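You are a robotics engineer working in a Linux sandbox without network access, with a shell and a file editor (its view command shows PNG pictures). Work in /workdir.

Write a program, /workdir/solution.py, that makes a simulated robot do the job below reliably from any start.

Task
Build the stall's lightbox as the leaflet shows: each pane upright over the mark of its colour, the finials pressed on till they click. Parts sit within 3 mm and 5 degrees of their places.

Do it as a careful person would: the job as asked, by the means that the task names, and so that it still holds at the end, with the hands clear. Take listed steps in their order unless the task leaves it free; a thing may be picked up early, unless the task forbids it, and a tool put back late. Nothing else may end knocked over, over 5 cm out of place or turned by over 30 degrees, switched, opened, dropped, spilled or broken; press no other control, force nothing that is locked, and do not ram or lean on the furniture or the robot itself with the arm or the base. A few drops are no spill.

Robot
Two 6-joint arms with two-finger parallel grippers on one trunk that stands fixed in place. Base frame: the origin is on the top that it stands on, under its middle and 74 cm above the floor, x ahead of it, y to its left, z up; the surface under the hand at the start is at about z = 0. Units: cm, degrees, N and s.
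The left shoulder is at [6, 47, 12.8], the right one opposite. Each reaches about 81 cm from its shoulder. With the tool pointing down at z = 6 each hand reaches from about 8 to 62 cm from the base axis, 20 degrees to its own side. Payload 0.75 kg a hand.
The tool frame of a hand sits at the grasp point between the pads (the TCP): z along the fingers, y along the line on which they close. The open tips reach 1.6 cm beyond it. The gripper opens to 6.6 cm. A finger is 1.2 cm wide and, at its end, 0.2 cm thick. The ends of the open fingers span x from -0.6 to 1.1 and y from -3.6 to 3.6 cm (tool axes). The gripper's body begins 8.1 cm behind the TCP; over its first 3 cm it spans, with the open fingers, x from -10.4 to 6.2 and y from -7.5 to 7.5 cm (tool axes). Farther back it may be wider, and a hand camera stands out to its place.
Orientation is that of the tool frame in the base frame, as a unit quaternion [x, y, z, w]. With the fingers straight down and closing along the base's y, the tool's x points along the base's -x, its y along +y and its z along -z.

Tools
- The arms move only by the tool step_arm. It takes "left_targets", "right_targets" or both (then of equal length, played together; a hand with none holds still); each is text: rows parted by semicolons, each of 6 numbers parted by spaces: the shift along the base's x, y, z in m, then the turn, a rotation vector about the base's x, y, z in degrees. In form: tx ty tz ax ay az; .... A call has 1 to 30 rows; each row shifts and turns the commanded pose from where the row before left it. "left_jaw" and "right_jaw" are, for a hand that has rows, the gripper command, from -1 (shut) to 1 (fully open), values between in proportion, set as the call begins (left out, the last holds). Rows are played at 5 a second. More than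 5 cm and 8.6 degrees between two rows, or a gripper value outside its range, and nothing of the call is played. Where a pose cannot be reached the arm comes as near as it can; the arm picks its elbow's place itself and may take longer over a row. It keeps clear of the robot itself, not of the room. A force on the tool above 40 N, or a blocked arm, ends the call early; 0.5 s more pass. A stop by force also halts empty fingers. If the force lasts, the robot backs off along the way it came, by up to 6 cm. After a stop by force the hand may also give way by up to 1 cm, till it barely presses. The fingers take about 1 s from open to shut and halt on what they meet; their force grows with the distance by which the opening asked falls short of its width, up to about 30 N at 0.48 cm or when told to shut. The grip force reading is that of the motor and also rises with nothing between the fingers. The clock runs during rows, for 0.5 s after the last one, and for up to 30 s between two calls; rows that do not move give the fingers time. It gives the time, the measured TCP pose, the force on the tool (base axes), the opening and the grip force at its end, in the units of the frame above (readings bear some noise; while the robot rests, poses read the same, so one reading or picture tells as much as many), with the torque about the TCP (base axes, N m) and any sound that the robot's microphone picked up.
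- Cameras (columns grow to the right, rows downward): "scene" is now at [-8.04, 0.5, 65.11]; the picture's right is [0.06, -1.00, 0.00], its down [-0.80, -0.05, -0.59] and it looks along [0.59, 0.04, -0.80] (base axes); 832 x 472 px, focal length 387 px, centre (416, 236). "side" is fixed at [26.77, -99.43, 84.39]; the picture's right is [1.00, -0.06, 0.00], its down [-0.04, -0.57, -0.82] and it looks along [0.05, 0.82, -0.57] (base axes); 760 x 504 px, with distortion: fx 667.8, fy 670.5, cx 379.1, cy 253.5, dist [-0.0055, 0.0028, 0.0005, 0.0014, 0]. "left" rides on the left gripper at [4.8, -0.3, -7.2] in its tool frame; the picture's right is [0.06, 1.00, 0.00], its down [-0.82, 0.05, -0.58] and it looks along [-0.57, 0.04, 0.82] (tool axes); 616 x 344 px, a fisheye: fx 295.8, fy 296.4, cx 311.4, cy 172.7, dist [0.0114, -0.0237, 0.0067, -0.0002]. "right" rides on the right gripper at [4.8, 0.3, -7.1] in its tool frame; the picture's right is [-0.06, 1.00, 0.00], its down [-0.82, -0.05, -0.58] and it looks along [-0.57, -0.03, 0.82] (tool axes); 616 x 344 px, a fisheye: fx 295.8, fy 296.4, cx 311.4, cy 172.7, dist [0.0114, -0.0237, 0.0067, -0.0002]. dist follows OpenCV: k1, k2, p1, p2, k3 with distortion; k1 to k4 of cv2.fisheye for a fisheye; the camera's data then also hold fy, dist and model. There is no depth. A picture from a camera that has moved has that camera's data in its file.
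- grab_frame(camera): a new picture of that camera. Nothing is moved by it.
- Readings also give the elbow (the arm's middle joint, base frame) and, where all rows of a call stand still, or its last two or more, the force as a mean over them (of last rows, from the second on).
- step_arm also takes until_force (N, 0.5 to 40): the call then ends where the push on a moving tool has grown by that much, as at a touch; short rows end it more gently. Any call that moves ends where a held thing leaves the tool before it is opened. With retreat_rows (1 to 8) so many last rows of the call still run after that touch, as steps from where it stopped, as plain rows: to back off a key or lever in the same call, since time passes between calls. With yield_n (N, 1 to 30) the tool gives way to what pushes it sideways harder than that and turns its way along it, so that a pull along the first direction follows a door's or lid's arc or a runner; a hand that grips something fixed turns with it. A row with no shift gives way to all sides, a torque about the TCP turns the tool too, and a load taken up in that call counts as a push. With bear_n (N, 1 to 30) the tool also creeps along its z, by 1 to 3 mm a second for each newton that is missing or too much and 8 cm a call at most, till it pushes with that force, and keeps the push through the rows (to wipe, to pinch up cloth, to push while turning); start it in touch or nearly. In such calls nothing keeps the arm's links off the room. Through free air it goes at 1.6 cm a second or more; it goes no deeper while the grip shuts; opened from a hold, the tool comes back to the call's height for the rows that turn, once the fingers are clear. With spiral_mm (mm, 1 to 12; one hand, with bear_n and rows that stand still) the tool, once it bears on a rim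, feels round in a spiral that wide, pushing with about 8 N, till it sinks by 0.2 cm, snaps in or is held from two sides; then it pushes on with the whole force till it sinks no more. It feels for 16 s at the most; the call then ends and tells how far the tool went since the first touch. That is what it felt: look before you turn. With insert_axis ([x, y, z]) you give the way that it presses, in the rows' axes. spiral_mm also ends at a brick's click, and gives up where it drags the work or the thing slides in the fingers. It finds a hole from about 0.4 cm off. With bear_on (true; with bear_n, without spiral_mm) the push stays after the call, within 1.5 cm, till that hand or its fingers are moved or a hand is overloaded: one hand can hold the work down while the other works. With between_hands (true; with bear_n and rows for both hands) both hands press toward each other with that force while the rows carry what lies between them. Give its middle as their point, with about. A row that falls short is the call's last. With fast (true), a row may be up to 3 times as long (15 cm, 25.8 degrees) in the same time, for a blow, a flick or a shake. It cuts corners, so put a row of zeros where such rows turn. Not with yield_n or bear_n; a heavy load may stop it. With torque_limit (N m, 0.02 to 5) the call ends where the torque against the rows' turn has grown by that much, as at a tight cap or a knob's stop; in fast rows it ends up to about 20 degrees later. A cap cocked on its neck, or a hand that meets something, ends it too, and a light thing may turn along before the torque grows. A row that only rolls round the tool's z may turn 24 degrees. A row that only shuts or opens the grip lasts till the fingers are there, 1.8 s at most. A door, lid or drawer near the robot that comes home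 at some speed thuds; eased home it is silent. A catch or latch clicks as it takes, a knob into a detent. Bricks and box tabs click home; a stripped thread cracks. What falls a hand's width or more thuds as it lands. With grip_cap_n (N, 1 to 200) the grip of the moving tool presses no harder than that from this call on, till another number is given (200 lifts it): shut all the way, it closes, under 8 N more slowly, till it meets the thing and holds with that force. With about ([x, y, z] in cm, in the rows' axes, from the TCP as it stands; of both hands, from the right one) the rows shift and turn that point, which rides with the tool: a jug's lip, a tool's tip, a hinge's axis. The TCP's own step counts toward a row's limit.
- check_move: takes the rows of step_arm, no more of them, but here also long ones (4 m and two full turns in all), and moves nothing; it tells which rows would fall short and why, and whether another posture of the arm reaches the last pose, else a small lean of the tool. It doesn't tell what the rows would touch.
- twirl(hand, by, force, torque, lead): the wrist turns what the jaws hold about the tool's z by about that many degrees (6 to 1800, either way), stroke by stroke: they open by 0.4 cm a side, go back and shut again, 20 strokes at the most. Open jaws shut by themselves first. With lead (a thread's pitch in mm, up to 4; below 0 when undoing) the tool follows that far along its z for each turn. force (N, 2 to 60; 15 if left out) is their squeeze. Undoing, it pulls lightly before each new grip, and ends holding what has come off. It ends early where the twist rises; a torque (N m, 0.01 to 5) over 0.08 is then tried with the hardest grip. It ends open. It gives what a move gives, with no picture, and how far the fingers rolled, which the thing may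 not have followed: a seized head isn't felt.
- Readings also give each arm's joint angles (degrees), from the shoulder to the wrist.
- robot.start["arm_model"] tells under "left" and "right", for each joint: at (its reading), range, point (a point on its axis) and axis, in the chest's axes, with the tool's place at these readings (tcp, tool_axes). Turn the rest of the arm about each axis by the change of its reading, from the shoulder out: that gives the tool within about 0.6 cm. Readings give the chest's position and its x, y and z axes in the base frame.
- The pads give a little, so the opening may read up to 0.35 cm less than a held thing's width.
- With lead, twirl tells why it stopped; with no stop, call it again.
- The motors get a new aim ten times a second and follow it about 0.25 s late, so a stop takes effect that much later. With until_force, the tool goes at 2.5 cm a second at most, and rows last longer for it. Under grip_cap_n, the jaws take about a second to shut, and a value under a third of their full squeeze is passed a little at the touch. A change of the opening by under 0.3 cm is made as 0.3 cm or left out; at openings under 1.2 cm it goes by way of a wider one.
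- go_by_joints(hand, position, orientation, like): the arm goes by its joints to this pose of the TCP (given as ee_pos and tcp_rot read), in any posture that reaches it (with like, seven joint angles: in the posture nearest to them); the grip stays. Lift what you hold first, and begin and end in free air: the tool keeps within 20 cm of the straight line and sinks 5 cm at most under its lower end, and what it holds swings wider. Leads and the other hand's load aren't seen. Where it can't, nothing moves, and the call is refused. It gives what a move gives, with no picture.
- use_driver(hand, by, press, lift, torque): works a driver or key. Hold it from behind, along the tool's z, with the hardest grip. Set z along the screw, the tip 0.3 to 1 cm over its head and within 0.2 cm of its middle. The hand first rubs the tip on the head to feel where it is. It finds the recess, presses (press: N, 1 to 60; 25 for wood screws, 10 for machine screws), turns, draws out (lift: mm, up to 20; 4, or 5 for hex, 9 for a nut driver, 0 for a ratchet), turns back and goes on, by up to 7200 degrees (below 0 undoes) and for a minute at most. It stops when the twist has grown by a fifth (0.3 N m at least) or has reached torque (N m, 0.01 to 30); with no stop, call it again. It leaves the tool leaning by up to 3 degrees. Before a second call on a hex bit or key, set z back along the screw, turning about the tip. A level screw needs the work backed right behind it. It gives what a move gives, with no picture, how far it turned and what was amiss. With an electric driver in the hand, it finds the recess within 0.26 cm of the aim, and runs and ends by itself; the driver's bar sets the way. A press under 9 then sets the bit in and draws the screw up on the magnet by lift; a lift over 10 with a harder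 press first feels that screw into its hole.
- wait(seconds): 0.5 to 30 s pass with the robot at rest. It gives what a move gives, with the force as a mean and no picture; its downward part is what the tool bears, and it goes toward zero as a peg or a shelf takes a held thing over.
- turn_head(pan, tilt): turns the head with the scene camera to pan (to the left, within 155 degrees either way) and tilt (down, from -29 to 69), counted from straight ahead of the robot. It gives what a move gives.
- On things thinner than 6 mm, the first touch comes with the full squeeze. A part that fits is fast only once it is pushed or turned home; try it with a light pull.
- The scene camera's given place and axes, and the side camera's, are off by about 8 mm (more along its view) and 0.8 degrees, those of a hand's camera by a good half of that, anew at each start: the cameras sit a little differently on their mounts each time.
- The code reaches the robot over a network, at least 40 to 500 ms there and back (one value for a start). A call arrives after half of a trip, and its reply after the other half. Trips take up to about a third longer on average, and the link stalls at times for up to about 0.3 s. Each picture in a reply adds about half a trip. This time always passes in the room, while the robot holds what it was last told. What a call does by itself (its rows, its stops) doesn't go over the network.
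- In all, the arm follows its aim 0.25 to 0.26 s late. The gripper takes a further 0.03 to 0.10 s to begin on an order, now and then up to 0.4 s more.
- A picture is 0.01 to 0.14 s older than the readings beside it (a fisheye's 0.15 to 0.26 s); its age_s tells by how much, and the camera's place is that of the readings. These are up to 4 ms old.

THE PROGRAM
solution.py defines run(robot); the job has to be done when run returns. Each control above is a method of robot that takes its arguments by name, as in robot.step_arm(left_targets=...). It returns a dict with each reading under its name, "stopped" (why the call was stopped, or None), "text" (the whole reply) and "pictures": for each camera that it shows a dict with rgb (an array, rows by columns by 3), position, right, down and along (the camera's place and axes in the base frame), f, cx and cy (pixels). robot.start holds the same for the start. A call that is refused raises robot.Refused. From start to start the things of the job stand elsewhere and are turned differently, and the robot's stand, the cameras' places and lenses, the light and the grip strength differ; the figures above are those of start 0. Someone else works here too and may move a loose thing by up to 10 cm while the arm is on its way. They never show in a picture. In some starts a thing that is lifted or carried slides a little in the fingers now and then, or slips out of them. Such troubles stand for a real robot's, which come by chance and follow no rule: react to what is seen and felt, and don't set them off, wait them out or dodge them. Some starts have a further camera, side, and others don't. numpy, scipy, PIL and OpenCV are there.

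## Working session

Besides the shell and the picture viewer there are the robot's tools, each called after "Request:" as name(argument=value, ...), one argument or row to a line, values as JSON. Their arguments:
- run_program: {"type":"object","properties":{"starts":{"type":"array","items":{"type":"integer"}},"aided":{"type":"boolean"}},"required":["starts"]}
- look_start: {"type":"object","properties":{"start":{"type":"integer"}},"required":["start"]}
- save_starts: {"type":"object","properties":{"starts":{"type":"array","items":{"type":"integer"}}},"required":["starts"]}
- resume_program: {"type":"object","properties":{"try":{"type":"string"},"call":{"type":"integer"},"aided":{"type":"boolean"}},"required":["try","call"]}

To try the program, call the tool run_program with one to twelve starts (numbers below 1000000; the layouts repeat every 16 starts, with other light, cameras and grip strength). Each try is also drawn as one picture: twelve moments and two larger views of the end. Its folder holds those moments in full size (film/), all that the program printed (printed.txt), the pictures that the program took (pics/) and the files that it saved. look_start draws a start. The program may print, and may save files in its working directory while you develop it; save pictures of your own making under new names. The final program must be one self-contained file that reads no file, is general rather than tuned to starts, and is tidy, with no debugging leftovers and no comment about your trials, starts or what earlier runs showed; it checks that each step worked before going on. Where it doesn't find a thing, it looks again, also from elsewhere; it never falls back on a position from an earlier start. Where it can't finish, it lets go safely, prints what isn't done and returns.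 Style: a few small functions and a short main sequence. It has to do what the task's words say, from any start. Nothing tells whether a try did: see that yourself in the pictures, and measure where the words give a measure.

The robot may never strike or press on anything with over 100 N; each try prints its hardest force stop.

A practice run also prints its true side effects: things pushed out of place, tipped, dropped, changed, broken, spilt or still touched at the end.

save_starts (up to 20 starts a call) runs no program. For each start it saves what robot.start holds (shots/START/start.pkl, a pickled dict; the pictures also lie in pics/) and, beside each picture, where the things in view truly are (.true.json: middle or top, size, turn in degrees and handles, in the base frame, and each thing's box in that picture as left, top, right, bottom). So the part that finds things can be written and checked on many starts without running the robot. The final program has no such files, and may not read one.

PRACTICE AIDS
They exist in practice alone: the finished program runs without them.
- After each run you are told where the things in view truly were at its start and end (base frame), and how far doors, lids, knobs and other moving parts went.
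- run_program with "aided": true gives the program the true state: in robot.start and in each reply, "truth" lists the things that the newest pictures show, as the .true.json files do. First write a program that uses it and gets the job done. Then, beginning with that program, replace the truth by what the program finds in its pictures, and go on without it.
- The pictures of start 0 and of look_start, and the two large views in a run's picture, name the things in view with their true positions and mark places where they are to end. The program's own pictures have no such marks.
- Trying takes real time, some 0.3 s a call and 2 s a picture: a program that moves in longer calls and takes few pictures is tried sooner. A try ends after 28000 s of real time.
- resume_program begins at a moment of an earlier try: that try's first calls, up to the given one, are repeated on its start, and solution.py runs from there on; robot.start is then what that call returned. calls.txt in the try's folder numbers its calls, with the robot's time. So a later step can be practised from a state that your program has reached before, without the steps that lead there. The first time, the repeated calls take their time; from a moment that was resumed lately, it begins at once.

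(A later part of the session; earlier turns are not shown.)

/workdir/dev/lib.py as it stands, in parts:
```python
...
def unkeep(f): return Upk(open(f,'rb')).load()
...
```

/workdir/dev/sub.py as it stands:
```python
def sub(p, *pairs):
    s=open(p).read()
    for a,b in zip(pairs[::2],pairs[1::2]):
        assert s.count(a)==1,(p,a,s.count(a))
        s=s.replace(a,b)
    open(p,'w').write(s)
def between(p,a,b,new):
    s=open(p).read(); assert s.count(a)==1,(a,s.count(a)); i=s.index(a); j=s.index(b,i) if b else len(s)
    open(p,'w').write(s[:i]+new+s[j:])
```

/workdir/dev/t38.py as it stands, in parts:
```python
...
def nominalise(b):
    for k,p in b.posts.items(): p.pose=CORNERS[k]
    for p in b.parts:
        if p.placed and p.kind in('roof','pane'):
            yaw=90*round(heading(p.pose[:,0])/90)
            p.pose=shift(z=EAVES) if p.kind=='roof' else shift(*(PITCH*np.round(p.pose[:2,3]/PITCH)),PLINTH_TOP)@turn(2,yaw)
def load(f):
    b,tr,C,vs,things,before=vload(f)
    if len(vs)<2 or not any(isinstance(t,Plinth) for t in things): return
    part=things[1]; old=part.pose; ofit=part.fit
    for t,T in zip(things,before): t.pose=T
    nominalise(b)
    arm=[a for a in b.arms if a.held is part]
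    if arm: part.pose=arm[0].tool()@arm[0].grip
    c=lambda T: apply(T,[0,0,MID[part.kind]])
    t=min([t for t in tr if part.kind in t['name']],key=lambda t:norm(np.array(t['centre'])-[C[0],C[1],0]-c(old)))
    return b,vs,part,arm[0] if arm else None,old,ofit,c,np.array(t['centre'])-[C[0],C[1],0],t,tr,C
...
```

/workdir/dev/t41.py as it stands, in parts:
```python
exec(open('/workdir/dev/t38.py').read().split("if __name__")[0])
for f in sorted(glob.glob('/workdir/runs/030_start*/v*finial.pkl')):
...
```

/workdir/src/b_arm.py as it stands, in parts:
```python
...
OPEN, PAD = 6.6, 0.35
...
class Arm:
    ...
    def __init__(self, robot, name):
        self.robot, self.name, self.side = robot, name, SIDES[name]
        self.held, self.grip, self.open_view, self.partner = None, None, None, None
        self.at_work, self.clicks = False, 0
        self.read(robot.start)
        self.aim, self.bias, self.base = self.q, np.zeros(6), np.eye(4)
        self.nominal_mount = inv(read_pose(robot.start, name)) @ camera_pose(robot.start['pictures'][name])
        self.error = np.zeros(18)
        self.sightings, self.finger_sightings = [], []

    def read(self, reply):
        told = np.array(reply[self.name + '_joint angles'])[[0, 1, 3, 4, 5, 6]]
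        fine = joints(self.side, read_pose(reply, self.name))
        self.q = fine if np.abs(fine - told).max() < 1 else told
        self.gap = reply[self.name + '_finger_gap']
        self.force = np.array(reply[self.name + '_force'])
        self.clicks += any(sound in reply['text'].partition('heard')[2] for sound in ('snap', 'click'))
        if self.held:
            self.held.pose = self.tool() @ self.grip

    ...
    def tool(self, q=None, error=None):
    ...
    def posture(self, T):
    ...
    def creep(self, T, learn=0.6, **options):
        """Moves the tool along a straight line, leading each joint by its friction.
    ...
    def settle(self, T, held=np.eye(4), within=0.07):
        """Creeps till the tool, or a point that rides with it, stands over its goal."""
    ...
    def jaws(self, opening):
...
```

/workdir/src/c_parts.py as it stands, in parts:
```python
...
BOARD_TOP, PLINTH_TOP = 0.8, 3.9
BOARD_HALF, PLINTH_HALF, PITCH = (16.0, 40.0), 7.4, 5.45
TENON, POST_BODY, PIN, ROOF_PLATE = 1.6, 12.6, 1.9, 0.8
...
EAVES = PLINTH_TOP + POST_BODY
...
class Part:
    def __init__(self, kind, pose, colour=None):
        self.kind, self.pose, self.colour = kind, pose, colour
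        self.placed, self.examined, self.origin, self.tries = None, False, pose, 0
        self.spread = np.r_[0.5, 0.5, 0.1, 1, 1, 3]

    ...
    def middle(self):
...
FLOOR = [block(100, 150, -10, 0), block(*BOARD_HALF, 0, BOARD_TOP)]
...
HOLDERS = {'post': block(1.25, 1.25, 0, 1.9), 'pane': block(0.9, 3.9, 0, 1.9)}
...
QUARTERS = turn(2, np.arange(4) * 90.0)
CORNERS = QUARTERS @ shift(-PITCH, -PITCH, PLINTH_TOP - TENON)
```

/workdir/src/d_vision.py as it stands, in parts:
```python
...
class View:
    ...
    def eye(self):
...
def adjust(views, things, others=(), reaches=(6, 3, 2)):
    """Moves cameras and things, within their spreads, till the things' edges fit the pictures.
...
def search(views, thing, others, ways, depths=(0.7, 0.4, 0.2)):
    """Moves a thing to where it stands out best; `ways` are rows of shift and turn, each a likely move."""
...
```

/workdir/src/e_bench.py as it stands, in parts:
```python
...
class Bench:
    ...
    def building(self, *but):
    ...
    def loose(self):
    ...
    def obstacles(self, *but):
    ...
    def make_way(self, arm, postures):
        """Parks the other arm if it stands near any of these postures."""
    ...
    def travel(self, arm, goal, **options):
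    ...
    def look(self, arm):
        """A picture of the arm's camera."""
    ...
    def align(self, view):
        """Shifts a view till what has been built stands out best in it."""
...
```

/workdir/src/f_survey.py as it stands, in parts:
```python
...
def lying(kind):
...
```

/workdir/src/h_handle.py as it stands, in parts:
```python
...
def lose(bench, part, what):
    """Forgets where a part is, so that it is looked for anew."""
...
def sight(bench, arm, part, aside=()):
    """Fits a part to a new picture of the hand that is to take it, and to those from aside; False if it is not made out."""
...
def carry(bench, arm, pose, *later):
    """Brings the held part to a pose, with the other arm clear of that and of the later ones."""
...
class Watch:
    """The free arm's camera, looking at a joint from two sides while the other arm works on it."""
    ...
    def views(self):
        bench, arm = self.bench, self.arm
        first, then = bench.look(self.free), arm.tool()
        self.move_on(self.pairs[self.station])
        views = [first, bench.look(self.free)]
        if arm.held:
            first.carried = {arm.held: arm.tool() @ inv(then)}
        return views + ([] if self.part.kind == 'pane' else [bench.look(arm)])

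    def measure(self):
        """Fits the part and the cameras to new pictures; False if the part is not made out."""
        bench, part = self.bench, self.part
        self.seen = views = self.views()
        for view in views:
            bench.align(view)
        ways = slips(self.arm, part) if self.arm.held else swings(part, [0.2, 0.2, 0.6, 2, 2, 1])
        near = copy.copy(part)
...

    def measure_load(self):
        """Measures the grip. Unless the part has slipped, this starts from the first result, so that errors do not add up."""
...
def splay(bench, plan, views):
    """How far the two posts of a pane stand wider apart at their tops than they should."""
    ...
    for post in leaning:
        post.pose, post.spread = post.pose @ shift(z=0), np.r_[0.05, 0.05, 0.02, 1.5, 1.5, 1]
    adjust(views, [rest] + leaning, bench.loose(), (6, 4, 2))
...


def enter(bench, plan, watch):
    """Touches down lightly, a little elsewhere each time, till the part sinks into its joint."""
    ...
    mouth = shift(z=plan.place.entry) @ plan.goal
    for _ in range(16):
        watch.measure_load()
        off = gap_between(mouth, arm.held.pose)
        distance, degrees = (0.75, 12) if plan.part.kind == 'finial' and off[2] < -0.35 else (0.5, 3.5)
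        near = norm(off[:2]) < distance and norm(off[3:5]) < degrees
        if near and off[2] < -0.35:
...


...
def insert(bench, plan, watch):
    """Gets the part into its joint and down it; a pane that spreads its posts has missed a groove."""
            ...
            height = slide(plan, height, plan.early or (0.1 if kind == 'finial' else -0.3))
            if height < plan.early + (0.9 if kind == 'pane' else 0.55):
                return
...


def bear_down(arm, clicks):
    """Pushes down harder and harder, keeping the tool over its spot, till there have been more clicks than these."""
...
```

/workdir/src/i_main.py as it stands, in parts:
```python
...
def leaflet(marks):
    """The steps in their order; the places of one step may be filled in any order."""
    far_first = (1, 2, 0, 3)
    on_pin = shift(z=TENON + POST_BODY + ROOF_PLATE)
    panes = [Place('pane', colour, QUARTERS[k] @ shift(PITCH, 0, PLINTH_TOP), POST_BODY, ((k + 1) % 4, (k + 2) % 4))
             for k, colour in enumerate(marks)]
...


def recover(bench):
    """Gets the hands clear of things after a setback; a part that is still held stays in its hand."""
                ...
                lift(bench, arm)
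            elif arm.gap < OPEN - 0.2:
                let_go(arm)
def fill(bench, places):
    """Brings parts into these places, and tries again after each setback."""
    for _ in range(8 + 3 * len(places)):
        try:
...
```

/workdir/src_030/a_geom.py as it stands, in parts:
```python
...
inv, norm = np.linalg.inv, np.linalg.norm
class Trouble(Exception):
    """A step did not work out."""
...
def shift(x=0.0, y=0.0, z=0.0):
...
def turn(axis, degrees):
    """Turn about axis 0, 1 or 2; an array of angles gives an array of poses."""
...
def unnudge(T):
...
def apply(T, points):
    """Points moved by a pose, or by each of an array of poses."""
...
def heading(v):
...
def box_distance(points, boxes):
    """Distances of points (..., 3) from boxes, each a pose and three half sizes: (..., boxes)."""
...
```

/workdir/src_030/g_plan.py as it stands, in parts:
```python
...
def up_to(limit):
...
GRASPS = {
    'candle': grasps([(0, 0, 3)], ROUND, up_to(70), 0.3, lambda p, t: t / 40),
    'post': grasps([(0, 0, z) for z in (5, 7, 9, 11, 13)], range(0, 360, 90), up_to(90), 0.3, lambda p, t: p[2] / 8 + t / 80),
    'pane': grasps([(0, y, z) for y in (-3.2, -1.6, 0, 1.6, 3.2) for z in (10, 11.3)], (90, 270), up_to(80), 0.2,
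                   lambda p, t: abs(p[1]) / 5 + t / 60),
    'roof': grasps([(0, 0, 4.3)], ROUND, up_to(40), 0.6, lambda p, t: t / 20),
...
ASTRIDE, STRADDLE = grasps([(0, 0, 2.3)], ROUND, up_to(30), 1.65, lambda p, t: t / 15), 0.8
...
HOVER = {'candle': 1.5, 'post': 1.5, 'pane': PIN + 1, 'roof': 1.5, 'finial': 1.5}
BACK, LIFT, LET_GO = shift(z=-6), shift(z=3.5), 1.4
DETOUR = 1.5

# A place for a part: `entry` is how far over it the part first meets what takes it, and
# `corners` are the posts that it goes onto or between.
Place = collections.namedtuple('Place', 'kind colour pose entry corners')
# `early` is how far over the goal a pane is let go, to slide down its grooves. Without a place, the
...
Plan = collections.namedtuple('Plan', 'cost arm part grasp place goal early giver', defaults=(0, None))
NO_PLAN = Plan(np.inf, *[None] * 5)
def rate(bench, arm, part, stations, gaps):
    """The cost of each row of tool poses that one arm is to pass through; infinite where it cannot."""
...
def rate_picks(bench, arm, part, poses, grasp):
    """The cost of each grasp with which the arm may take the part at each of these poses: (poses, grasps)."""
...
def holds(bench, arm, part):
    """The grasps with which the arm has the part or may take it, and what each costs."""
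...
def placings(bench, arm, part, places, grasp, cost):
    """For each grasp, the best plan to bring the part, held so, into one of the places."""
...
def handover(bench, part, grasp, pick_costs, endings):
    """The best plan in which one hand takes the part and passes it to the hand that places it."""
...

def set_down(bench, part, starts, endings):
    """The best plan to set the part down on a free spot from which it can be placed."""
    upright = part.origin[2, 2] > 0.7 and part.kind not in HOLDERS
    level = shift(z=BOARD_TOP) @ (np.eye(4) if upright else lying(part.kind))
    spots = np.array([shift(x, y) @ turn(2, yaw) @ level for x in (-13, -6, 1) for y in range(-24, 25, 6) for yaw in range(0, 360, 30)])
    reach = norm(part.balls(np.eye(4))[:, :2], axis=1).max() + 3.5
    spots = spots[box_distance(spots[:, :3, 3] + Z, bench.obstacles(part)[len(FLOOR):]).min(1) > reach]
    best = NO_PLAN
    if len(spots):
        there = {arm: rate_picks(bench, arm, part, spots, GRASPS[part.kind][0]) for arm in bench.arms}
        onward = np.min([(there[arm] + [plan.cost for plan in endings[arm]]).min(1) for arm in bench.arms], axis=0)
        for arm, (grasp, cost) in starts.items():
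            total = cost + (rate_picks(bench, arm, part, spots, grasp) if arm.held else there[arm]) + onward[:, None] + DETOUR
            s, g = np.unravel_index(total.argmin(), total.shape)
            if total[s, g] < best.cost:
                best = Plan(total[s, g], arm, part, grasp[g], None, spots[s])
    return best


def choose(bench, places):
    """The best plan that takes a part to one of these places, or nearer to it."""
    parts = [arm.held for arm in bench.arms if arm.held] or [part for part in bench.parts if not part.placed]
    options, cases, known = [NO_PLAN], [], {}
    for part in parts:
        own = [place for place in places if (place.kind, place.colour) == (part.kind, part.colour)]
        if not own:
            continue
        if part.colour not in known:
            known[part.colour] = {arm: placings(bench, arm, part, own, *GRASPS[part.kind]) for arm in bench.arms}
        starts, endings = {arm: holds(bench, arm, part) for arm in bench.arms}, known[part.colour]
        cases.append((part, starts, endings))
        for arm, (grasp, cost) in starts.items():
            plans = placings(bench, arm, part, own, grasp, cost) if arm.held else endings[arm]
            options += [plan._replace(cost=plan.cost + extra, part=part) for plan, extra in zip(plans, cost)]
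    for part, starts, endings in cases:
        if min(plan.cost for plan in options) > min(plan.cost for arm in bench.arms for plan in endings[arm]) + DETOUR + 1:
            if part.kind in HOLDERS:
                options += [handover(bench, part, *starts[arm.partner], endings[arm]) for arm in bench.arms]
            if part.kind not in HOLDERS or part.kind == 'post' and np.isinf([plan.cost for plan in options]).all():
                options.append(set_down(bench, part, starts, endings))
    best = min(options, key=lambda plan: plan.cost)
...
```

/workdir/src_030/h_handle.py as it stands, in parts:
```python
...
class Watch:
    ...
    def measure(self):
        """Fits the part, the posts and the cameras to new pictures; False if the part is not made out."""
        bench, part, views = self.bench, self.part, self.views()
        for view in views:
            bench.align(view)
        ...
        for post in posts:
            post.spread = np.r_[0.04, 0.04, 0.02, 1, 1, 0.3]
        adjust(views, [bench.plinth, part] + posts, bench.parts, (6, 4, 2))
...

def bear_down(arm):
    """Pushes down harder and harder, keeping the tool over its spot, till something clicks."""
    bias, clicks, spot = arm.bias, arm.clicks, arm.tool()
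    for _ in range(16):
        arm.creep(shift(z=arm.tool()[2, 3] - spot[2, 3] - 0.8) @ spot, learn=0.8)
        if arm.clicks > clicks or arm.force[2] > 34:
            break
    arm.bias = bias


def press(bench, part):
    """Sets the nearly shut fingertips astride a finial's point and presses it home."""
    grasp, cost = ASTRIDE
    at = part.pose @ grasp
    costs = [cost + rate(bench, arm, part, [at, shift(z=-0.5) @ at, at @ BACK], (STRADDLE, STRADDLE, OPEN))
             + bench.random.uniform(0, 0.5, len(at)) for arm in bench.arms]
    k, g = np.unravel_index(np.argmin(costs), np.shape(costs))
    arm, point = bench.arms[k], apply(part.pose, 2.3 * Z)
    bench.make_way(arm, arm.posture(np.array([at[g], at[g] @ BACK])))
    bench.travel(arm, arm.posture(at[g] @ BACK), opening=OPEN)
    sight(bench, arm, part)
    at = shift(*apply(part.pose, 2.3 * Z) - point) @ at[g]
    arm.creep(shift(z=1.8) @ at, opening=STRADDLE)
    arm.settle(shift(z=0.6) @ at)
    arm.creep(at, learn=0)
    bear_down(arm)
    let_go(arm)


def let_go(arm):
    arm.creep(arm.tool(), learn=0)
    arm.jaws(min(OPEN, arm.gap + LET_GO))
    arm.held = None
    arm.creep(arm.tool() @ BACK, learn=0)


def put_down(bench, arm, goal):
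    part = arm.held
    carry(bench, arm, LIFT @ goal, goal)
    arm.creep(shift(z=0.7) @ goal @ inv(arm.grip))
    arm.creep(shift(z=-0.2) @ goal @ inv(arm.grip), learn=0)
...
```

```bash
cd /workdir && grep -n "^def \|^class " src/h_handle.py && sed -n '/^def bear_down/,$p' src/h_handle.py
```

```text
5:def slips(arm, part):
12:def lose(bench, part, what):
19:def made_out(part):
24:def glance(bench, arm, part, grasp):
39:def sight(bench, arm, part, aside=()):
55:def gripping(arm):
60:def check_grip(bench, arm):
68:def differ(A, B, distance, degrees):
73:def seize(bench, arm, part, grasp):
98:def lift(bench, arm):
108:def pick(bench, arm, part, grasp):
118:def carry(bench, arm, pose, *later):
126:def fetch(bench, plan):
138:class Watch:
211:def splay(bench, plan, views):
223:def enter(bench, plan, watch):
252:def slide(plan, start, end):
262:def insert(bench, plan, watch):
276:def bear_down(arm, clicks):
290:def press(bench, part):
310:def let_go(arm):
319:def put_down(bench, arm, goal):
328:def sits(plan):
335:def arrival(bench, plan):
342:def put_in(bench, plan):
360:def fasten(bench, plan, watch, clicks):
def bear_down(arm, clicks):
    """Pushes down harder and harder, keeping the tool over its spot, till there have been more clicks than these."""
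    bias, spot = arm.bias, arm.tool()
    with contextlib.suppress(Trouble):
        for _ in range(24):
            if arm.clicks > clicks or arm.force[2] > 33:
                break
            arm.creep(shift(z=arm.tool()[2, 3] - spot[2, 3] - 0.55) @ spot, learn=0.8)
    arm.bias = bias
    with contextlib.suppress(Trouble):
        arm.creep(arm.tool(), learn=0)
    return arm.clicks > clicks


def press(bench, part):
    """Sets the nearly shut fingertips astride the point of a finial on its pin, and presses; True if it clicks."""
    grasp, cost = ASTRIDE
    at = part.pose @ grasp
    costs = [cost + rate(bench, arm, part, [at, shift(z=-0.5) @ at, at @ BACK], (STRADDLE, STRADDLE, OPEN))
             + bench.random.uniform(0, 0.5, len(at)) for arm in bench.arms]
    k, g = np.unravel_index(np.argmin(costs), np.shape(costs))
    arm, seen = bench.arms[k], copy.copy(part)
    bench.make_way(arm, arm.posture(np.array([at[g], at[g] @ BACK])))
    bench.travel(arm, arm.posture(at[g] @ BACK), opening=OPEN)
    pose = part.pose
    sight(bench, arm, part)
    at, part.pose = shift(*apply(part.pose, 2.3 * Z) - apply(pose, 2.3 * Z)) @ at[g], pose
    arm.at_work, clicks = True, arm.clicks
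    arm.creep(shift(z=1.8) @ at, opening=STRADDLE)
    arm.settle(shift(z=0.6) @ at)
    arm.creep(at, learn=0)
    return arm, bear_down(arm, clicks)


def let_go(arm):
    arm.held = None
    arm.creep(arm.tool(), learn=0)
    arm.jaws(min(OPEN, arm.gap + LET_GO))
    arm.at_work = False
    with contextlib.suppress(Trouble):
        arm.creep(arm.tool() @ BACK, learn=0)


def put_down(bench, arm, goal):
    part = arm.held
    carry(bench, arm, LIFT @ goal, goal)
    arm.creep(shift(z=0.7) @ goal @ inv(arm.grip))
    arm.creep(shift(z=-0.2) @ goal @ inv(arm.grip), learn=0)
    part.pose = goal
    let_go(arm)


def sits(plan):
    """Whether the part, as last seen, is in its place. A pane's grooves keep it there along its width."""
    off = unnudge(inv(plan.goal) @ plan.part.pose) * [1, plan.part.kind != 'pane', 1, 1, 1, 1]
    distance, degrees = (0.75, 12) if plan.part.kind == 'finial' else (0.5, 4.5)
    return norm(off[:2]) < distance and off[2] < 0.45 and norm(off[3:5]) < degrees


def arrival(bench, plan):
    """The pose over the joint to which the part is carried, with as much room for a slip as the arm's reach allows."""
    poses = np.array([shift(z=plan.place.entry + HOVER[plan.part.kind] + more) @ plan.goal for more in (1.5, 0.7, 0)])
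    costs = rate(bench, plan.arm, plan.part, [poses @ inv(plan.arm.grip)], [plan.arm.gap])
    return poses[np.argmax(np.isfinite(costs) | [False, False, True])]


def put_in(bench, plan):
    """Brings the held part into its place, and makes sure that it sits there."""
    arm, part, clicks = plan.arm, plan.part, plan.arm.clicks
    part.tries += 1
    carry(bench, arm, arrival(bench, plan), plan.goal)
    watch = Watch(bench, plan)
    insert(bench, plan, watch)
    if part.kind == 'finial':
        return fasten(bench, plan, watch, clicks)
    let_go(arm)
    part.pose = plan.goal
    if not (watch.measure() or watch.measure()):
        lose(bench, part, 'is not in its place')
    if not sits(plan):
        raise Trouble('the %s does not sit right' % part)
    part.pose, part.placed = plan.goal, plan.place


def fasten(bench, plan, watch, clicks):
    """Presses a finial home: as it is held or, if it slides in that grip, from above."""
    arm, part = plan.arm, plan.part
    clicked = bear_down(arm, clicks)
    if not clicked:
        watch.measure_load()
        if not sits(plan):
            raise Trouble('the finial is not on its pin')
    for _ in range(4):
        part.pose, part.placed, arm.held = plan.goal, plan.place if clicked else None, None
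        let_go(arm)
        if clicked:
            return
        arm, clicked = press(bench, part)
    raise Trouble('the finial does not click')
```

```bash
cd /workdir && python3 - <<'E'
exec(open('/workdir/dev/sub.py').read())
sub('src/c_parts.py',"self.tries = None, False, pose, 0","self.tries = False, False, pose, 0")
sub('src/b_arm.py',"self.at_work, self.clicks = False, 0","self.at_work, self.clicked = False, False",
"self.clicks += any(","self.clicked |= any(")
p='src/h_handle.py'
sub(p,"""    for _ in range(16):
        watch.measure_load()
""","""    for _ in range(16):
        if arm.clicked:
            return
        watch.measure_load()
""",
"            if height < plan.early + (0.9","            if plan.arm.clicked or height < plan.early + (0.9",
"post.pose, post.spread = post.pose @ shift(z=0), np.r_","post.spread = np.r_")
between(p,"def bear_down(",None,'''def bear_down(arm):
    """Pushes down harder and harder, keeping the tool over its spot, till something clicks."""
    bias, spot = arm.bias, arm.tool()
    with contextlib.suppress(Trouble):
        for _ in range(24):
            if arm.clicked or arm.force[2] > 33:
                break
            arm.creep(shift(z=arm.tool()[2, 3] - spot[2, 3] - 0.55) @ spot, learn=0.8)
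    arm.bias = bias


def press(bench, part):
    """Sets the nearly shut fingertips astride the point of a finial on its pin, and presses; True if it clicks."""
    grasp, cost = ASTRIDE
    pose, at = part.pose, part.pose @ grasp
    costs = [cost + rate(bench, arm, part, [at, shift(z=-0.5) @ at, at @ BACK], (STRADDLE, STRADDLE, OPEN))
             + bench.random.uniform(0, 0.5, len(at)) for arm in bench.arms]
    k, g = np.unravel_index(np.argmin(costs), np.shape(costs))
    arm = bench.arms[k]
    bench.make_way(arm, arm.posture(np.array([at[g], at[g] @ BACK])))
    bench.travel(arm, arm.posture(at[g] @ BACK), opening=OPEN)
    sight(bench, arm, part)
    at, part.pose = shift(*apply(part.pose, 2.3 * Z) - apply(pose, 2.3 * Z)) @ at[g], pose
    arm.at_work, arm.clicked = True, False
    arm.creep(shift(z=1.8) @ at, opening=STRADDLE)
    arm.settle(shift(z=0.6) @ at)
    arm.creep(at, learn=0)
    bear_down(arm)
    let_go(arm)
    return arm.clicked


def let_go(arm):
    """Eases off, opens the fingers a little and draws the hand back."""
    arm.held, arm.at_work, opening = None, False, min(OPEN, arm.gap + LET_GO)
    for _ in range(3):
        with contextlib.suppress(Trouble):
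            arm.creep(arm.tool(), learn=0)
            arm.jaws(opening)
            break
    with contextlib.suppress(Trouble):
        arm.creep(arm.tool() @ BACK, learn=0)


def put_down(bench, arm, goal):
    part = arm.held
    carry(bench, arm, LIFT @ goal, goal)
    arm.creep(shift(z=0.7) @ goal @ inv(arm.grip))
    arm.creep(shift(z=-0.2) @ goal @ inv(arm.grip), learn=0)
    let_go(arm)
    part.pose = goal


def sits(plan):
    """Whether the part, as last seen, is in its place. A pane's grooves keep it there along its width."""
    off = unnudge(inv(plan.goal) @ plan.part.pose) * [1, plan.part.kind != 'pane', 1, 1, 1, 1]
    distance, degrees = (0.75, 12) if plan.part.kind == 'finial' else (0.5, 4.5)
    return norm(off[:2]) < distance and off[2] < 0.45 and norm(off[3:5]) < degrees


def arrival(bench, plan):
    """The pose over its joint to which the part is carried: with room for a slip, where the arm's reach allows."""
    poses = np.array([shift(z=plan.place.entry + HOVER[plan.part.kind] + more) @ plan.goal for more in (1.5, 0.7, 0)])
    costs = rate(bench, plan.arm, plan.part, [poses @ inv(plan.arm.grip)], [plan.arm.gap])
    return poses[np.argmax(np.isfinite(costs) | [False, False, True])]


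def fasten(bench, plan, watch):
    """Presses a finial home as it is held or, if that fails, from above."""
    arm, part = plan.arm, plan.part
    bear_down(arm)
    if not arm.clicked:
        arm.creep(arm.tool(), learn=0)
        watch.measure_load()
        if not sits(plan):
            raise Trouble('the finial is not on its pin')
    let_go(arm)
    part.pose = plan.goal
    if not (arm.clicked or any(press(bench, part) for _ in range(3))):
        raise Trouble('the finial does not click')


def release(bench, plan, watch):
    """Lets a part go in its joint, and looks whether it sits there."""
    let_go(plan.arm)
    plan.part.pose = plan.goal
    if not (watch.measure() or watch.measure()):
        lose(bench, plan.part, 'is not in its place')
    if not sits(plan):
        raise Trouble('the %s does not sit right' % plan.part)


def put_in(bench, plan):
    """Brings the held part into its place, and makes sure that it sits there."""
    arm, part = plan.arm, plan.part
    arm.clicked, part.tries = False, part.tries + 1
    carry(bench, arm, arrival(bench, plan), plan.goal)
    watch = Watch(bench, plan)
    insert(bench, plan, watch)
    (fasten if part.kind == 'finial' else release)(bench, plan, watch)
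    part.pose, part.placed = plan.goal, True
''')

p='src/g_plan.py'
sub(p,"""for z in (10, 11.3)], (90, 270), up_to(80), 0.2,
                   lambda p, t: abs(p[1]) / 5 + t / 60),""","""for z in (8.5, 10, 11.3)], (90, 270), up_to(80), 0.2,
                   lambda p, t: abs(p[1]) / 5 + t / 60 + ((p[2] - 8.5) / 2.5) ** 2),""",
"""# A place for a part: `entry` is how far over it the part first meets what takes it, and
# `corners` are the posts that it goes onto or between.
Place = collections.namedtuple('Place', 'kind colour pose entry corners')""",
"""# A place for a part: `entry` is how far over it the part first meets what takes it.
Place = collections.namedtuple('Place', 'kind colour pose entry')""")
between(p,"def set_down(",None,'''def set_down(bench, part, starts, endings):
    """The best plan to set the part down on a free spot from which it can be placed."""
    upright = part.origin[2, 2] > 0.7 and part.kind not in HOLDERS
    level = shift(z=BOARD_TOP) @ (np.eye(4) if upright else lying(part.kind))
    spots = np.array([shift(x, y) @ turn(2, yaw) @ level for x in (-13, -6, 1) for y in range(-24, 25, 6) for yaw in range(0, 360, 30)])
    balls = part.balls(np.eye(4))
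    room = box_distance(apply(spots, balls[:, :3]), bench.obstacles(part)[len(FLOOR):]).min(2) - balls[:, 3]
    spots, best = spots[room.min(1) > 2.5], NO_PLAN

    def costs_there(arm, grasp, cost):
        """The cheapest of these grasps that come from above at the spots, and what they cost at each."""
        cost = np.where((level @ grasp)[:, 2, 2] < -0.4, cost, np.inf)
        few = np.argsort(cost)[:max(1, min(12, np.isfinite(cost).sum()))]
        return grasp[few], cost[few] + rate_picks(bench, arm, part, spots, grasp[few])

    if len(spots):
        onward = np.min([costs_there(arm, GRASPS[part.kind][0], [plan.cost for plan in endings[arm]])[1].min(1) for arm in bench.arms], axis=0)
        for arm in bench.arms:
            grasp, cost = costs_there(arm, *starts[arm])
            total = cost + onward[:, None] + DETOUR
            s, g = np.unravel_index(total.argmin(), total.shape)
            if total[s, g] < best.cost:
                best = Plan(total[s, g], arm, part, grasp[g], None, spots[s])
    return best


def next_parts(bench, places):
    """The parts that may go next: one that is in a hand or stands in the way at a place, or else any that fits."""
    fitting = [part for part in bench.loose() if any((place.kind, place.colour) == (part.kind, part.colour) for place in places)]
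    astray = [part for part in fitting if norm(part.middle[:2]) < 10 and part.middle[2] > PLINTH_TOP]
    return [arm.held for arm in bench.arms if arm.held] or astray or fitting


def choose(bench, places):
    """The best plan that takes a part to one of these places, or nearer to it."""
    options, cases, known = [NO_PLAN], [], {}
    for part in next_parts(bench, places):
        own = [place for place in places if place.colour == part.colour]
        if part.colour not in known:
            known[part.colour] = {arm: placings(bench, arm, part, own, *GRASPS[part.kind]) for arm in bench.arms}
        starts, endings = {arm: holds(bench, arm, part) for arm in bench.arms}, known[part.colour]
        cases.append((part, starts, endings))
        for arm, (grasp, cost) in starts.items():
            plans = placings(bench, arm, part, own, grasp, cost) if arm.held else endings[arm]
            # A grip with which the part has failed to go in is less and less worth keeping.
            doubt = DETOUR * part.tries ** 2 * bool(arm.held)
            options += [plan._replace(cost=plan.cost + extra + doubt, part=part) for plan, extra in zip(plans, cost)]
    for part, starts, endings in cases:
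        if min(plan.cost for plan in options) > min(plan.cost for arm in bench.arms for plan in endings[arm]) + DETOUR + 1:
            if part.kind in HOLDERS:
                options += [handover(bench, part, *starts[arm.partner], endings[arm]) for arm in bench.arms]
            if part.kind not in HOLDERS or part.kind == 'post' and np.isinf([plan.cost for plan in options]).all():
                options.append(set_down(bench, part, starts, endings))
    best = min(options, key=lambda plan: plan.cost)
    if not np.isfinite(best.cost):
        raise Trouble('no hand can bring a %s to its place' % places[0].kind)
    return best
''')
p='src/i_main.py'
between(p,"    panes = [Place(","def recover(",'''    panes = [Place('pane', colour, Q @ shift(PITCH, 0, PLINTH_TOP), POST_BODY) for Q, colour in zip(QUARTERS, marks)]
    return ([[Place('candle', None, shift(z=PLINTH_TOP), 0.8)]]
            + [[Place('post', None, corner, TENON)] for corner in far_first]
            + [panes, [Place('roof', None, shift(z=EAVES), PIN)]]
            + [[Place('finial', None, on_pin @ corner, PIN - ROOF_PLATE)] for corner in far_first])


''')
sub(p,"far_first = (1, 2, 0, 3)","far_first = CORNERS[[1, 2, 0, 3]]",
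"            elif arm.gap < OPEN - 0.2:","            elif arm.at_work:",
"range(8 + 3 * len(places))","range(11 + 3 * len(places))")
E
cat src/i_main.py | sed -n 20,70p
```

```text
def leaflet(marks):
    """The steps in their order; the places of one step may be filled in any order."""
    far_first = CORNERS[[1, 2, 0, 3]]
    on_pin = shift(z=TENON + POST_BODY + ROOF_PLATE)
    panes = [Place('pane', colour, Q @ shift(PITCH, 0, PLINTH_TOP), POST_BODY) for Q, colour in zip(QUARTERS, marks)]
    return ([[Place('candle', None, shift(z=PLINTH_TOP), 0.8)]]
            + [[Place('post', None, corner, TENON)] for corner in far_first]
            + [panes, [Place('roof', None, shift(z=EAVES), PIN)]]
            + [[Place('finial', None, on_pin @ corner, PIN - ROOF_PLATE)] for corner in far_first])


def recover(bench):
    """Gets the hands clear of things after a setback; a part that is still held stays in its hand."""
    for arm in bench.arms:
        with contextlib.suppress(Trouble):
            if arm.held:
                arm.jaws(0)
                check_grip(bench, arm)
        with contextlib.suppress(Trouble):
            if arm.held and not arm.partner.held:
                lift(bench, arm)
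            elif arm.at_work:
                let_go(arm)


def fill(bench, places):
    """Brings parts into these places, and tries again after each setback."""
    for _ in range(11 + 3 * len(places)):
        try:
            take_stock(bench)
            plan = choose(bench, places)
            fetch(bench, plan)
            if plan.place is None:
                put_down(bench, plan.arm, plan.goal)
                continue
            put_in(bench, plan)
            places = [place for place in places if place is not plan.place]
            if not places:
                return
        except Trouble as trouble:
            print('Setback: %s.' % trouble)
            recover(bench)
    raise Trouble('a %s could not be put in' % places[0].kind)


def stand_back(bench):
    """Puts back what a hand still holds, and parks both arms."""
    for arm in bench.arms:
        with contextlib.suppress(Trouble):
```

```bash
cd /workdir && python3 - <<'E'
exec(open('/workdir/dev/sub.py').read())
sub('src/g_plan.py',"DETOUR * part.tries ** 2 * bool(arm.held)","DETOUR * max(part.tries - 1, 0) ** 2 * bool(arm.held)")
sub('src/h_handle.py',
"""        return views + ([] if self.part.kind == 'pane' else [bench.look(arm)])
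""","""        views += [] if self.part.kind == 'pane' else [bench.look(arm)]
        for view in views:
            bench.align(view)
        return views
""",
"""        bench, part = self.bench, self.part
        self.seen = views = self.views()
        for view in views:
            bench.align(view)
""","""        bench, part, views = self.bench, self.part, self.views()
""")
sub('dev/t38.py',"    for k,p in b.posts.items(): p.pose=CORNERS[k]\n","    for k,p in getattr(b,'posts',{}).items(): p.pose=CORNERS[k]\n",
"    for t,T in zip(things,before): t.pose=T\n","    for t,T in zip(things,before): t.pose=T\n    for v in vs: v.pose=v.pose.copy()\n")
E
cat > dev/t43.py <<'E'
exec(open('/workdir/dev/t38.py').read().split("if __name__")[0])
for f in sorted(glob.glob('/workdir/runs/0[23]*/v*pane.pkl')):
    if not f.split('/')[3].startswith(sys.argv[1]): continue
    b,tr,C,_=unkeep(f)
    held=[a.held for a in b.arms if a.held]
    if not held or not 7<held[0].pose[2,3]<11 or norm(held[0].pose[:2,3])>7: continue
    r=load(f)
    if not r: continue
    b,vs,part,arm,old,ofit,c,t,tt,tr,C=r
    goal=shift(*(PITCH*np.round(part.pose[:2,3]/PITCH)),PLINTH_TOP)@turn(2,90*round(heading(part.pose[:,0])/90))
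    plan=Plan(0,arm,part,None,None,goal)
    for v in vs: b.align(v)
    P=sorted([(np.array(x['centre'])-[C[0],C[1],0],x['tilt']) for x in tr if 'post' in x['name']],key=lambda x:norm(x[0]-t))[:2]
    print(f[-25:],'splay %.2f'%splay(b,plan,vs),'true centres apart %.2f'%(norm(P[0][0]-P[1][0])-10.9),P[0][1],P[1][1],'pane',t,flush=True)
E
timeout 560 python3 dev/t43.py 030
```

```text
030_start48/v032_pane.pkl splay 0.31 true centres apart 0.20 1 0 pane [-5.6  0.1 15.1]
030_start48/v036_pane.pkl splay 0.27 true centres apart 0.20 0 0 pane [-5.6  0.1 15.1]
030_start48/v040_pane.pkl splay 0.20 true centres apart 0.10 0 0 pane [-5.5  0.1 15.1]
030_start48/v046_pane.pkl splay 0.19 true centres apart 0.20 1 0 pane [-0.2 -5.5 15. ]
030_start48/v055_pane.pkl splay -0.11 true centres apart 0.20 0 0 pane [ 5.5  0.1 14.9]
030_start49/v032_pane.pkl splay 0.28 true centres apart 0.10 0 0 pane [-5.5  0.  15.1]
030_start49/v040_pane.pkl splay 0.10 true centres apart 0.10 1 0 pane [ 0.  -5.4 15. ]
030_start49/v048_pane.pkl splay 0.16 true centres apart 0.10 1 0 pane [ 5.5  0.  14.8]
030_start49/v055_pane.pkl splay 0.20 true centres apart 0.20 1 0 pane [-0.2  5.3 15.3]
030_start50/v030_pane.pkl splay -0.08 true centres apart 0.10 0 0 pane [-5.5  0.  14.7]
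030_start50/v036_pane.pkl splay 0.17 true centres apart 0.20 1 0 pane [-0.2 -5.5 14.8]
030_start50/v042_pane.pkl splay 0.03 true centres apart 0.10 0 0 pane [-5.4  0.  15.2]
030_start50/v050_pane.pkl splay 0.45 true centres apart 0.40 3 1 pane [ 5.6 -0.4 15. ]
030_start50/v056_pane.pkl splay -0.01 true centres apart 0.10 0 0 pane [-0.1  5.4 14.9]
030_start52/v031_pane.pkl splay 0.04 true centres apart 0.10 0 1 pane [ 5.4  0.  15. ]
030_start52/v038_pane.pkl splay 0.24 true centres apart 0.60 1 3 pane [-5.8 -0.2 15.2]
030_start52/v042_pane.pkl splay 0.22 true centres apart 0.20 1 1 pane [-5.7 -0.2 14.7]
030_start52/v050_pane.pkl splay 0.11 true centres apart 0.10 0 0 pane [-0.1  5.6 15. ]
030_start52/v057_pane.pkl splay -0.07 true centres apart 0.20 1 0 pane [-0.2 -5.5 14.9]
030_start57/v033_pane.pkl splay 0.06 true centres apart 0.10 0 0 pane [-5.6  0.  14.9]
030_start57/v039_pane.pkl splay 0.00 true centres apart 0.20 1 0 pane [-0.2 -5.3 15. ]
030_start57/v045_pane.pkl splay -0.05 true centres apart 0.10 0 1 pane [ 5.4  0.  15. ]
030_start57/v051_pane.pkl splay 0.26 true centres apart 0.30 2 0 pane [-0.3  5.4 14.8]
```

```bash
cd /workdir && sed -n '/^ \[3[3-9]\]/,/^ \[44\]/p' runs/030_start52/printed.txt | cut -c1-180; grep -A3 "^ \[50\]" runs/030_start50/printed.txt | cut -c1-180; python3 dev/mont.py runs/030_start52/s038_pane.jpg runs/030_start52/s042_pane.jpg runs/030_start50/s050_pane.jpg -c 1 --norot
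```

```text
 [33] #337 seize green pane true [  9.7 -32.5   7.1] yaw -90 tilt 2 | est-true [ 0.77  0.23 -0.04] yaw -0.5 tilt 4.1 fit 0.35/23 moved [ 0.    0.05  0.01 -0.78  0.01  0.26]
Setback: the green pane is not where it was.
   in fetch/pick/seize/sight/lose #337 [('left', 1.71, 'None'), ('right', 6.61, 'None')]
   found pane green 0.92 green pane true [  9.7 -32.5   7.1] yaw -90 tilt 2 | est-true [ 0.3   0.14 -0.04] yaw -0.6 tilt 0.9
JOB #360 green pane [ 10.09 -32.41   0.82] right    cost 3.9 z 11.7 tilt -50 az 90 early 1 t=725 cpu 4
 [34] #362 seize green pane true [  9.7 -32.5   7.1] yaw -90 tilt 2 | est-true [ 0.46 -0.14 -0.17] yaw 0.5 tilt 1.3 fit 0.75/47 moved [-0.45 -0.25 -0.12  0.59  2.16  0.54]
 [35] #373 measure_load green pane true [-5.8  0.2 25.1] yaw -90 tilt 2 | est-true [0.24 0.1  0.1 ] yaw -0.7 tilt 1.8 fit 0.93/188 moved [-0.08  0.01  0.03 -1.11  0.11 -1.1 ]
 [36] #380 measure_load green pane true [-5.7 -0.4 23.3] yaw -88 tilt 0 | est-true [ 0.31  0.02 -0.04] yaw 1.0 tilt 0.2 fit 0.95/214 moved [-0.01 -0.04 -0.03 -1.21 -0.13 -0.18]
 [37] #388 measure_load green pane true [-5.7 -0.4 21.8] yaw -87 tilt 0 | est-true [0.25 0.14 0.11] yaw 2.2 tilt 0.6 fit 0.90/208 moved [-0.05 -0.   -0.05 -0.28  0.15  0.1 ]
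 [38] #398 insert green pane true [-5.8 -0.2 15.2] yaw -89 tilt 1 | est-true [ 0.23 -0.03  0.07] yaw 0.7 tilt 1.6 fit 0.88/166 moved [ 0.05 -0.33  0.03 -0.83 -1.15  0.66]
   splay 0.59
 [39] #411 measure_load green pane true [-5.7  0.1 25.6] yaw -89 tilt 1 | est-true [ 0.18 -0.02  0.05] yaw 0.5 tilt 0.7 fit 0.96/180 moved [-0.09 -0.07 -0.16  0.25 -0.02  0.66]
 [40] #418 measure_load green pane true [-5.6  0.  23.4] yaw -90 tilt 1 | est-true [ 0.27 -0.07  0.07] yaw -0.1 tilt 0.3 fit 0.95/212 moved [-0.03 -0.03 -0.04 -0.24  0.08 -0.25]
 [41] #425 measure_load green pane true [-5.6 -0.1 22. ] yaw -90 tilt 0 | est-true [0.21 0.03 0.07] yaw -0.2 tilt 0.1 fit 0.89/207 moved [-0.01 -0.    0.01 -0.19 -0.01 -0.23]
 [42] #435 insert green pane true [-5.7 -0.2 14.7] yaw -90 tilt 0 | est-true [ 0.23 -0.01  0.15] yaw -0.1 tilt 0.7 fit 0.86/146 moved [ 0.08 -0.23  0.1  -0.86 -0.87 -0.08]
   splay 0.32
 [43] #445 put_in green pane true [-5.6 -0.1 10.1] yaw -90 tilt 0 | est-true [ 0.22 -0.11  0.07] yaw -0.1 tilt 0.2 fit 0.90/100 moved [ 0.14 -0.09 -0.02 -0.55 -1.25 -0.93]
DONE green pane [ 0.1  -0.2   0.02  0.12 -0.2  -0.14] (array([-5.6, -0.1, 10.1]), -90.0, 0) t=864
JOB #445 pink pane [ 10.35 -18.88   0.84] left giver   cost 3.6 z 11.5 tilt -0 az 180 early 0 t=864 cpu 3
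 [44] #447 seize pink pane true [  9.7 -19.    7.1] yaw -90 tilt 2 | est-true [-0.02  0.02  0.11] yaw -1.4 tilt 1.7 fit 0.84/56 moved [-0.74 -0.19  0.12 -0.35  5.57 -1.48]
 [50] #502 insert yellow pane true [ 5.6 -0.4 15. ] yaw -90 tilt 0 | est-true [-0.16  0.18  0.05] yaw 0.1 tilt 0.3 fit 0.87/138 moved [ 0.03  0.02 -0.04  0.27  0.11  0.13]
   splay 0.37
 [51] #512 put_in yellow pane true [ 5.6 -0.1 10.1] yaw -90 tilt 0 | est-true [-0.41  0.23 -0.04] yaw -0.3 tilt 0.7 fit 0.96/88 moved [-0.41 -0.   -0.07 -0.58  0.48 -1.12]
DONE yellow pane [-0.32  0.08 -0.09 -0.41  0.52 -0.31] (array([ 5.6, -0.1, 10.1]), -90.0, 0) t=1007
```

View /workdir/v.png

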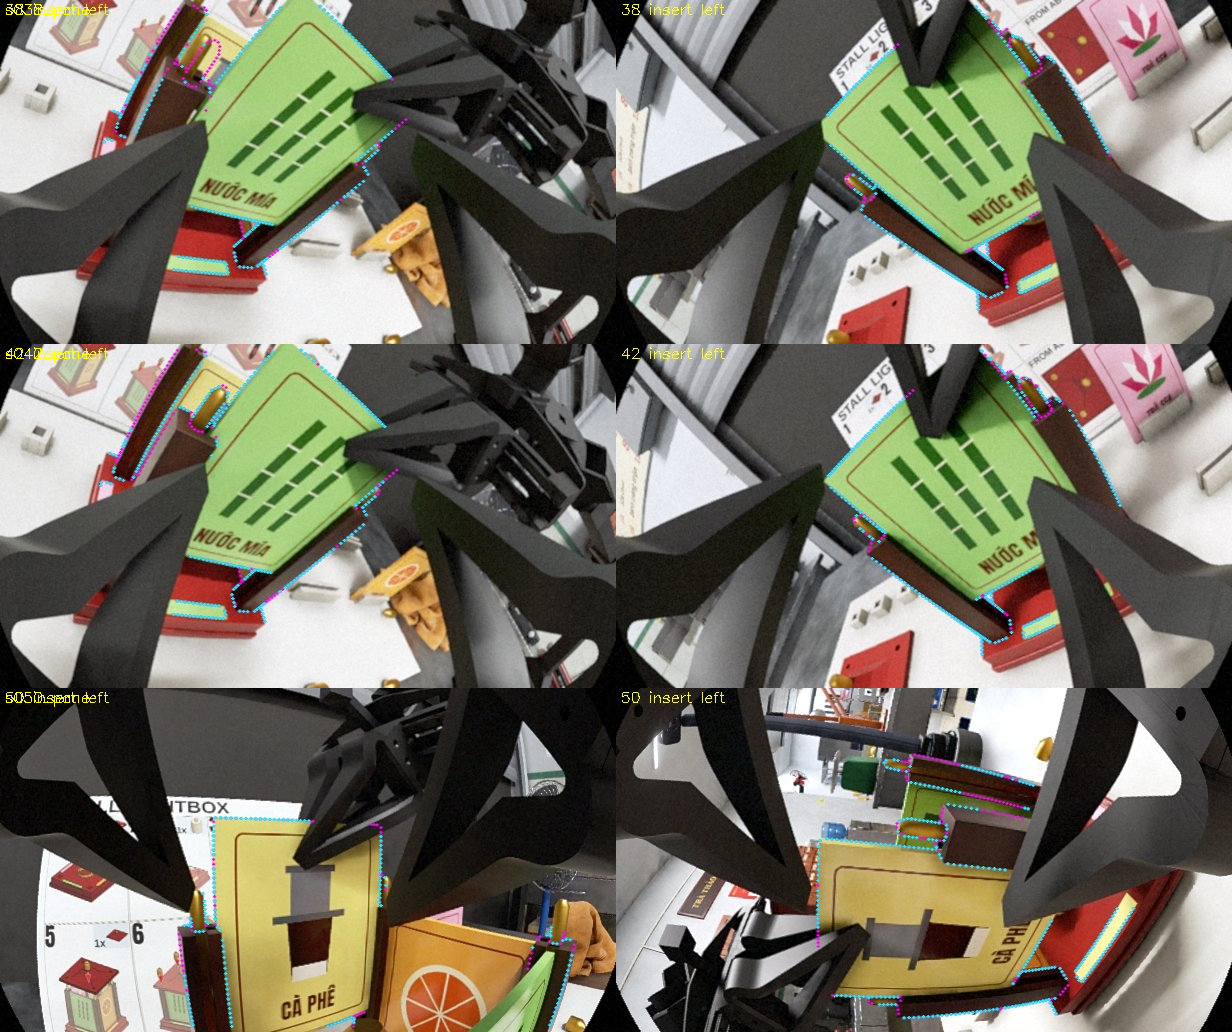

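```bash
cd /workdir && python3 - <<'E'
exec(open('/workdir/dev/sub.py').read())
between('src/h_handle.py',"def splay(","def enter(",'''def splay(bench, plan, views):
    """How far the two posts of a pane stand wider apart at their tops than they should."""
    posts = sorted((part for part in bench.parts if part.kind == 'post'), key=lambda post: norm(post.middle - plan.part.middle))[:2]
    leaning, rest = [copy.copy(post) for post in posts], bench.building(*posts)
    for post in leaning:
        post.spread = np.r_[0.05, 0.05, 0.02, 1, 1, 1]
        search(views, post, [rest, *leaning, *bench.loose()], np.diag([0, 0, 0, 2, 2, 0])[3:5], (0.4, 0.25, 0.15))
    adjust(views, [rest] + leaning, bench.loose(), (6, 4, 2))
    a, b = (apply(post.pose, (TENON + POST_BODY) * Z) @ plan.goal[:3, 1] for post in leaning)
    return abs(a - b) - 2 * PITCH


''')
E
timeout 560 python3 dev/t43.py 0
```

```text
Traceback (most recent call last):
  File "/workdir/dev/t43.py", line 7, in <module>
    r=load(f)
  File "<string>", line 11, in load
  File "<string>", line 55, in vload
  File "<string>", line 52, in revive
AttributeError: 'View' object has no attribute 'tag'
```

```bash
cd /workdir && (timeout 560 python3 dev/t43.py 030 > /tmp/a.txt 2>&1 & timeout 560 python3 dev/t43.py 029 > /tmp/b.txt 2>&1; wait); cat /tmp/a.txt /tmp/b.txt | cut -c1-150
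```

```text
030_start48/v032_pane.pkl splay 0.39 true centres apart 0.20 1 0 pane [-5.6  0.1 15.1]
030_start48/v036_pane.pkl splay 0.33 true centres apart 0.20 0 0 pane [-5.6  0.1 15.1]
030_start48/v040_pane.pkl splay 0.27 true centres apart 0.10 0 0 pane [-5.5  0.1 15.1]
030_start48/v046_pane.pkl splay 0.16 true centres apart 0.20 1 0 pane [-0.2 -5.5 15. ]
030_start48/v055_pane.pkl splay -0.18 true centres apart 0.20 0 0 pane [ 5.5  0.1 14.9]
030_start49/v032_pane.pkl splay 0.46 true centres apart 0.10 0 0 pane [-5.5  0.  15.1]
030_start49/v040_pane.pkl splay 0.09 true centres apart 0.10 1 0 pane [ 0.  -5.4 15. ]
030_start49/v048_pane.pkl splay 0.15 true centres apart 0.10 1 0 pane [ 5.5  0.  14.8]
030_start49/v055_pane.pkl splay 0.07 true centres apart 0.20 1 0 pane [-0.2  5.3 15.3]
030_start50/v030_pane.pkl splay -0.04 true centres apart 0.10 0 0 pane [-5.5  0.  14.7]
030_start50/v036_pane.pkl splay 0.17 true centres apart 0.20 1 0 pane [-0.2 -5.5 14.8]
030_start50/v042_pane.pkl splay 0.04 true centres apart 0.10 0 0 pane [-5.4  0.  15.2]
030_start50/v050_pane.pkl splay 0.71 true centres apart 0.40 3 1 pane [ 5.6 -0.4 15. ]
030_start50/v056_pane.pkl splay -0.00 true centres apart 0.10 0 0 pane [-0.1  5.4 14.9]
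030_start52/v031_pane.pkl splay 0.04 true centres apart 0.10 0 1 pane [ 5.4  0.  15. ]
030_start52/v038_pane.pkl splay 0.87 true centres apart 0.60 1 3 pane [-5.8 -0.2 15.2]
030_start52/v042_pane.pkl splay 0.24 true centres apart 0.20 1 1 pane [-5.7 -0.2 14.7]
030_start52/v050_pane.pkl splay 0.11 true centres apart 0.10 0 0 pane [-0.1  5.6 15. ]
030_start52/v057_pane.pkl splay 0.26 true centres apart 0.20 1 0 pane [-0.2 -5.5 14.9]
030_start57/v033_pane.pkl splay 0.06 true centres apart 0.10 0 0 pane [-5.6  0.  14.9]
030_start57/v039_pane.pkl splay 0.02 true centres apart 0.20 1 0 pane [-0.2 -5.3 15. ]
030_start57/v045_pane.pkl splay -0.06 true centres apart 0.10 0 1 pane [ 5.4  0.  15. ]
030_start57/v051_pane.pkl splay 0.29 true centres apart 0.30 2 0 pane [-0.3  5.4 14.8]
```

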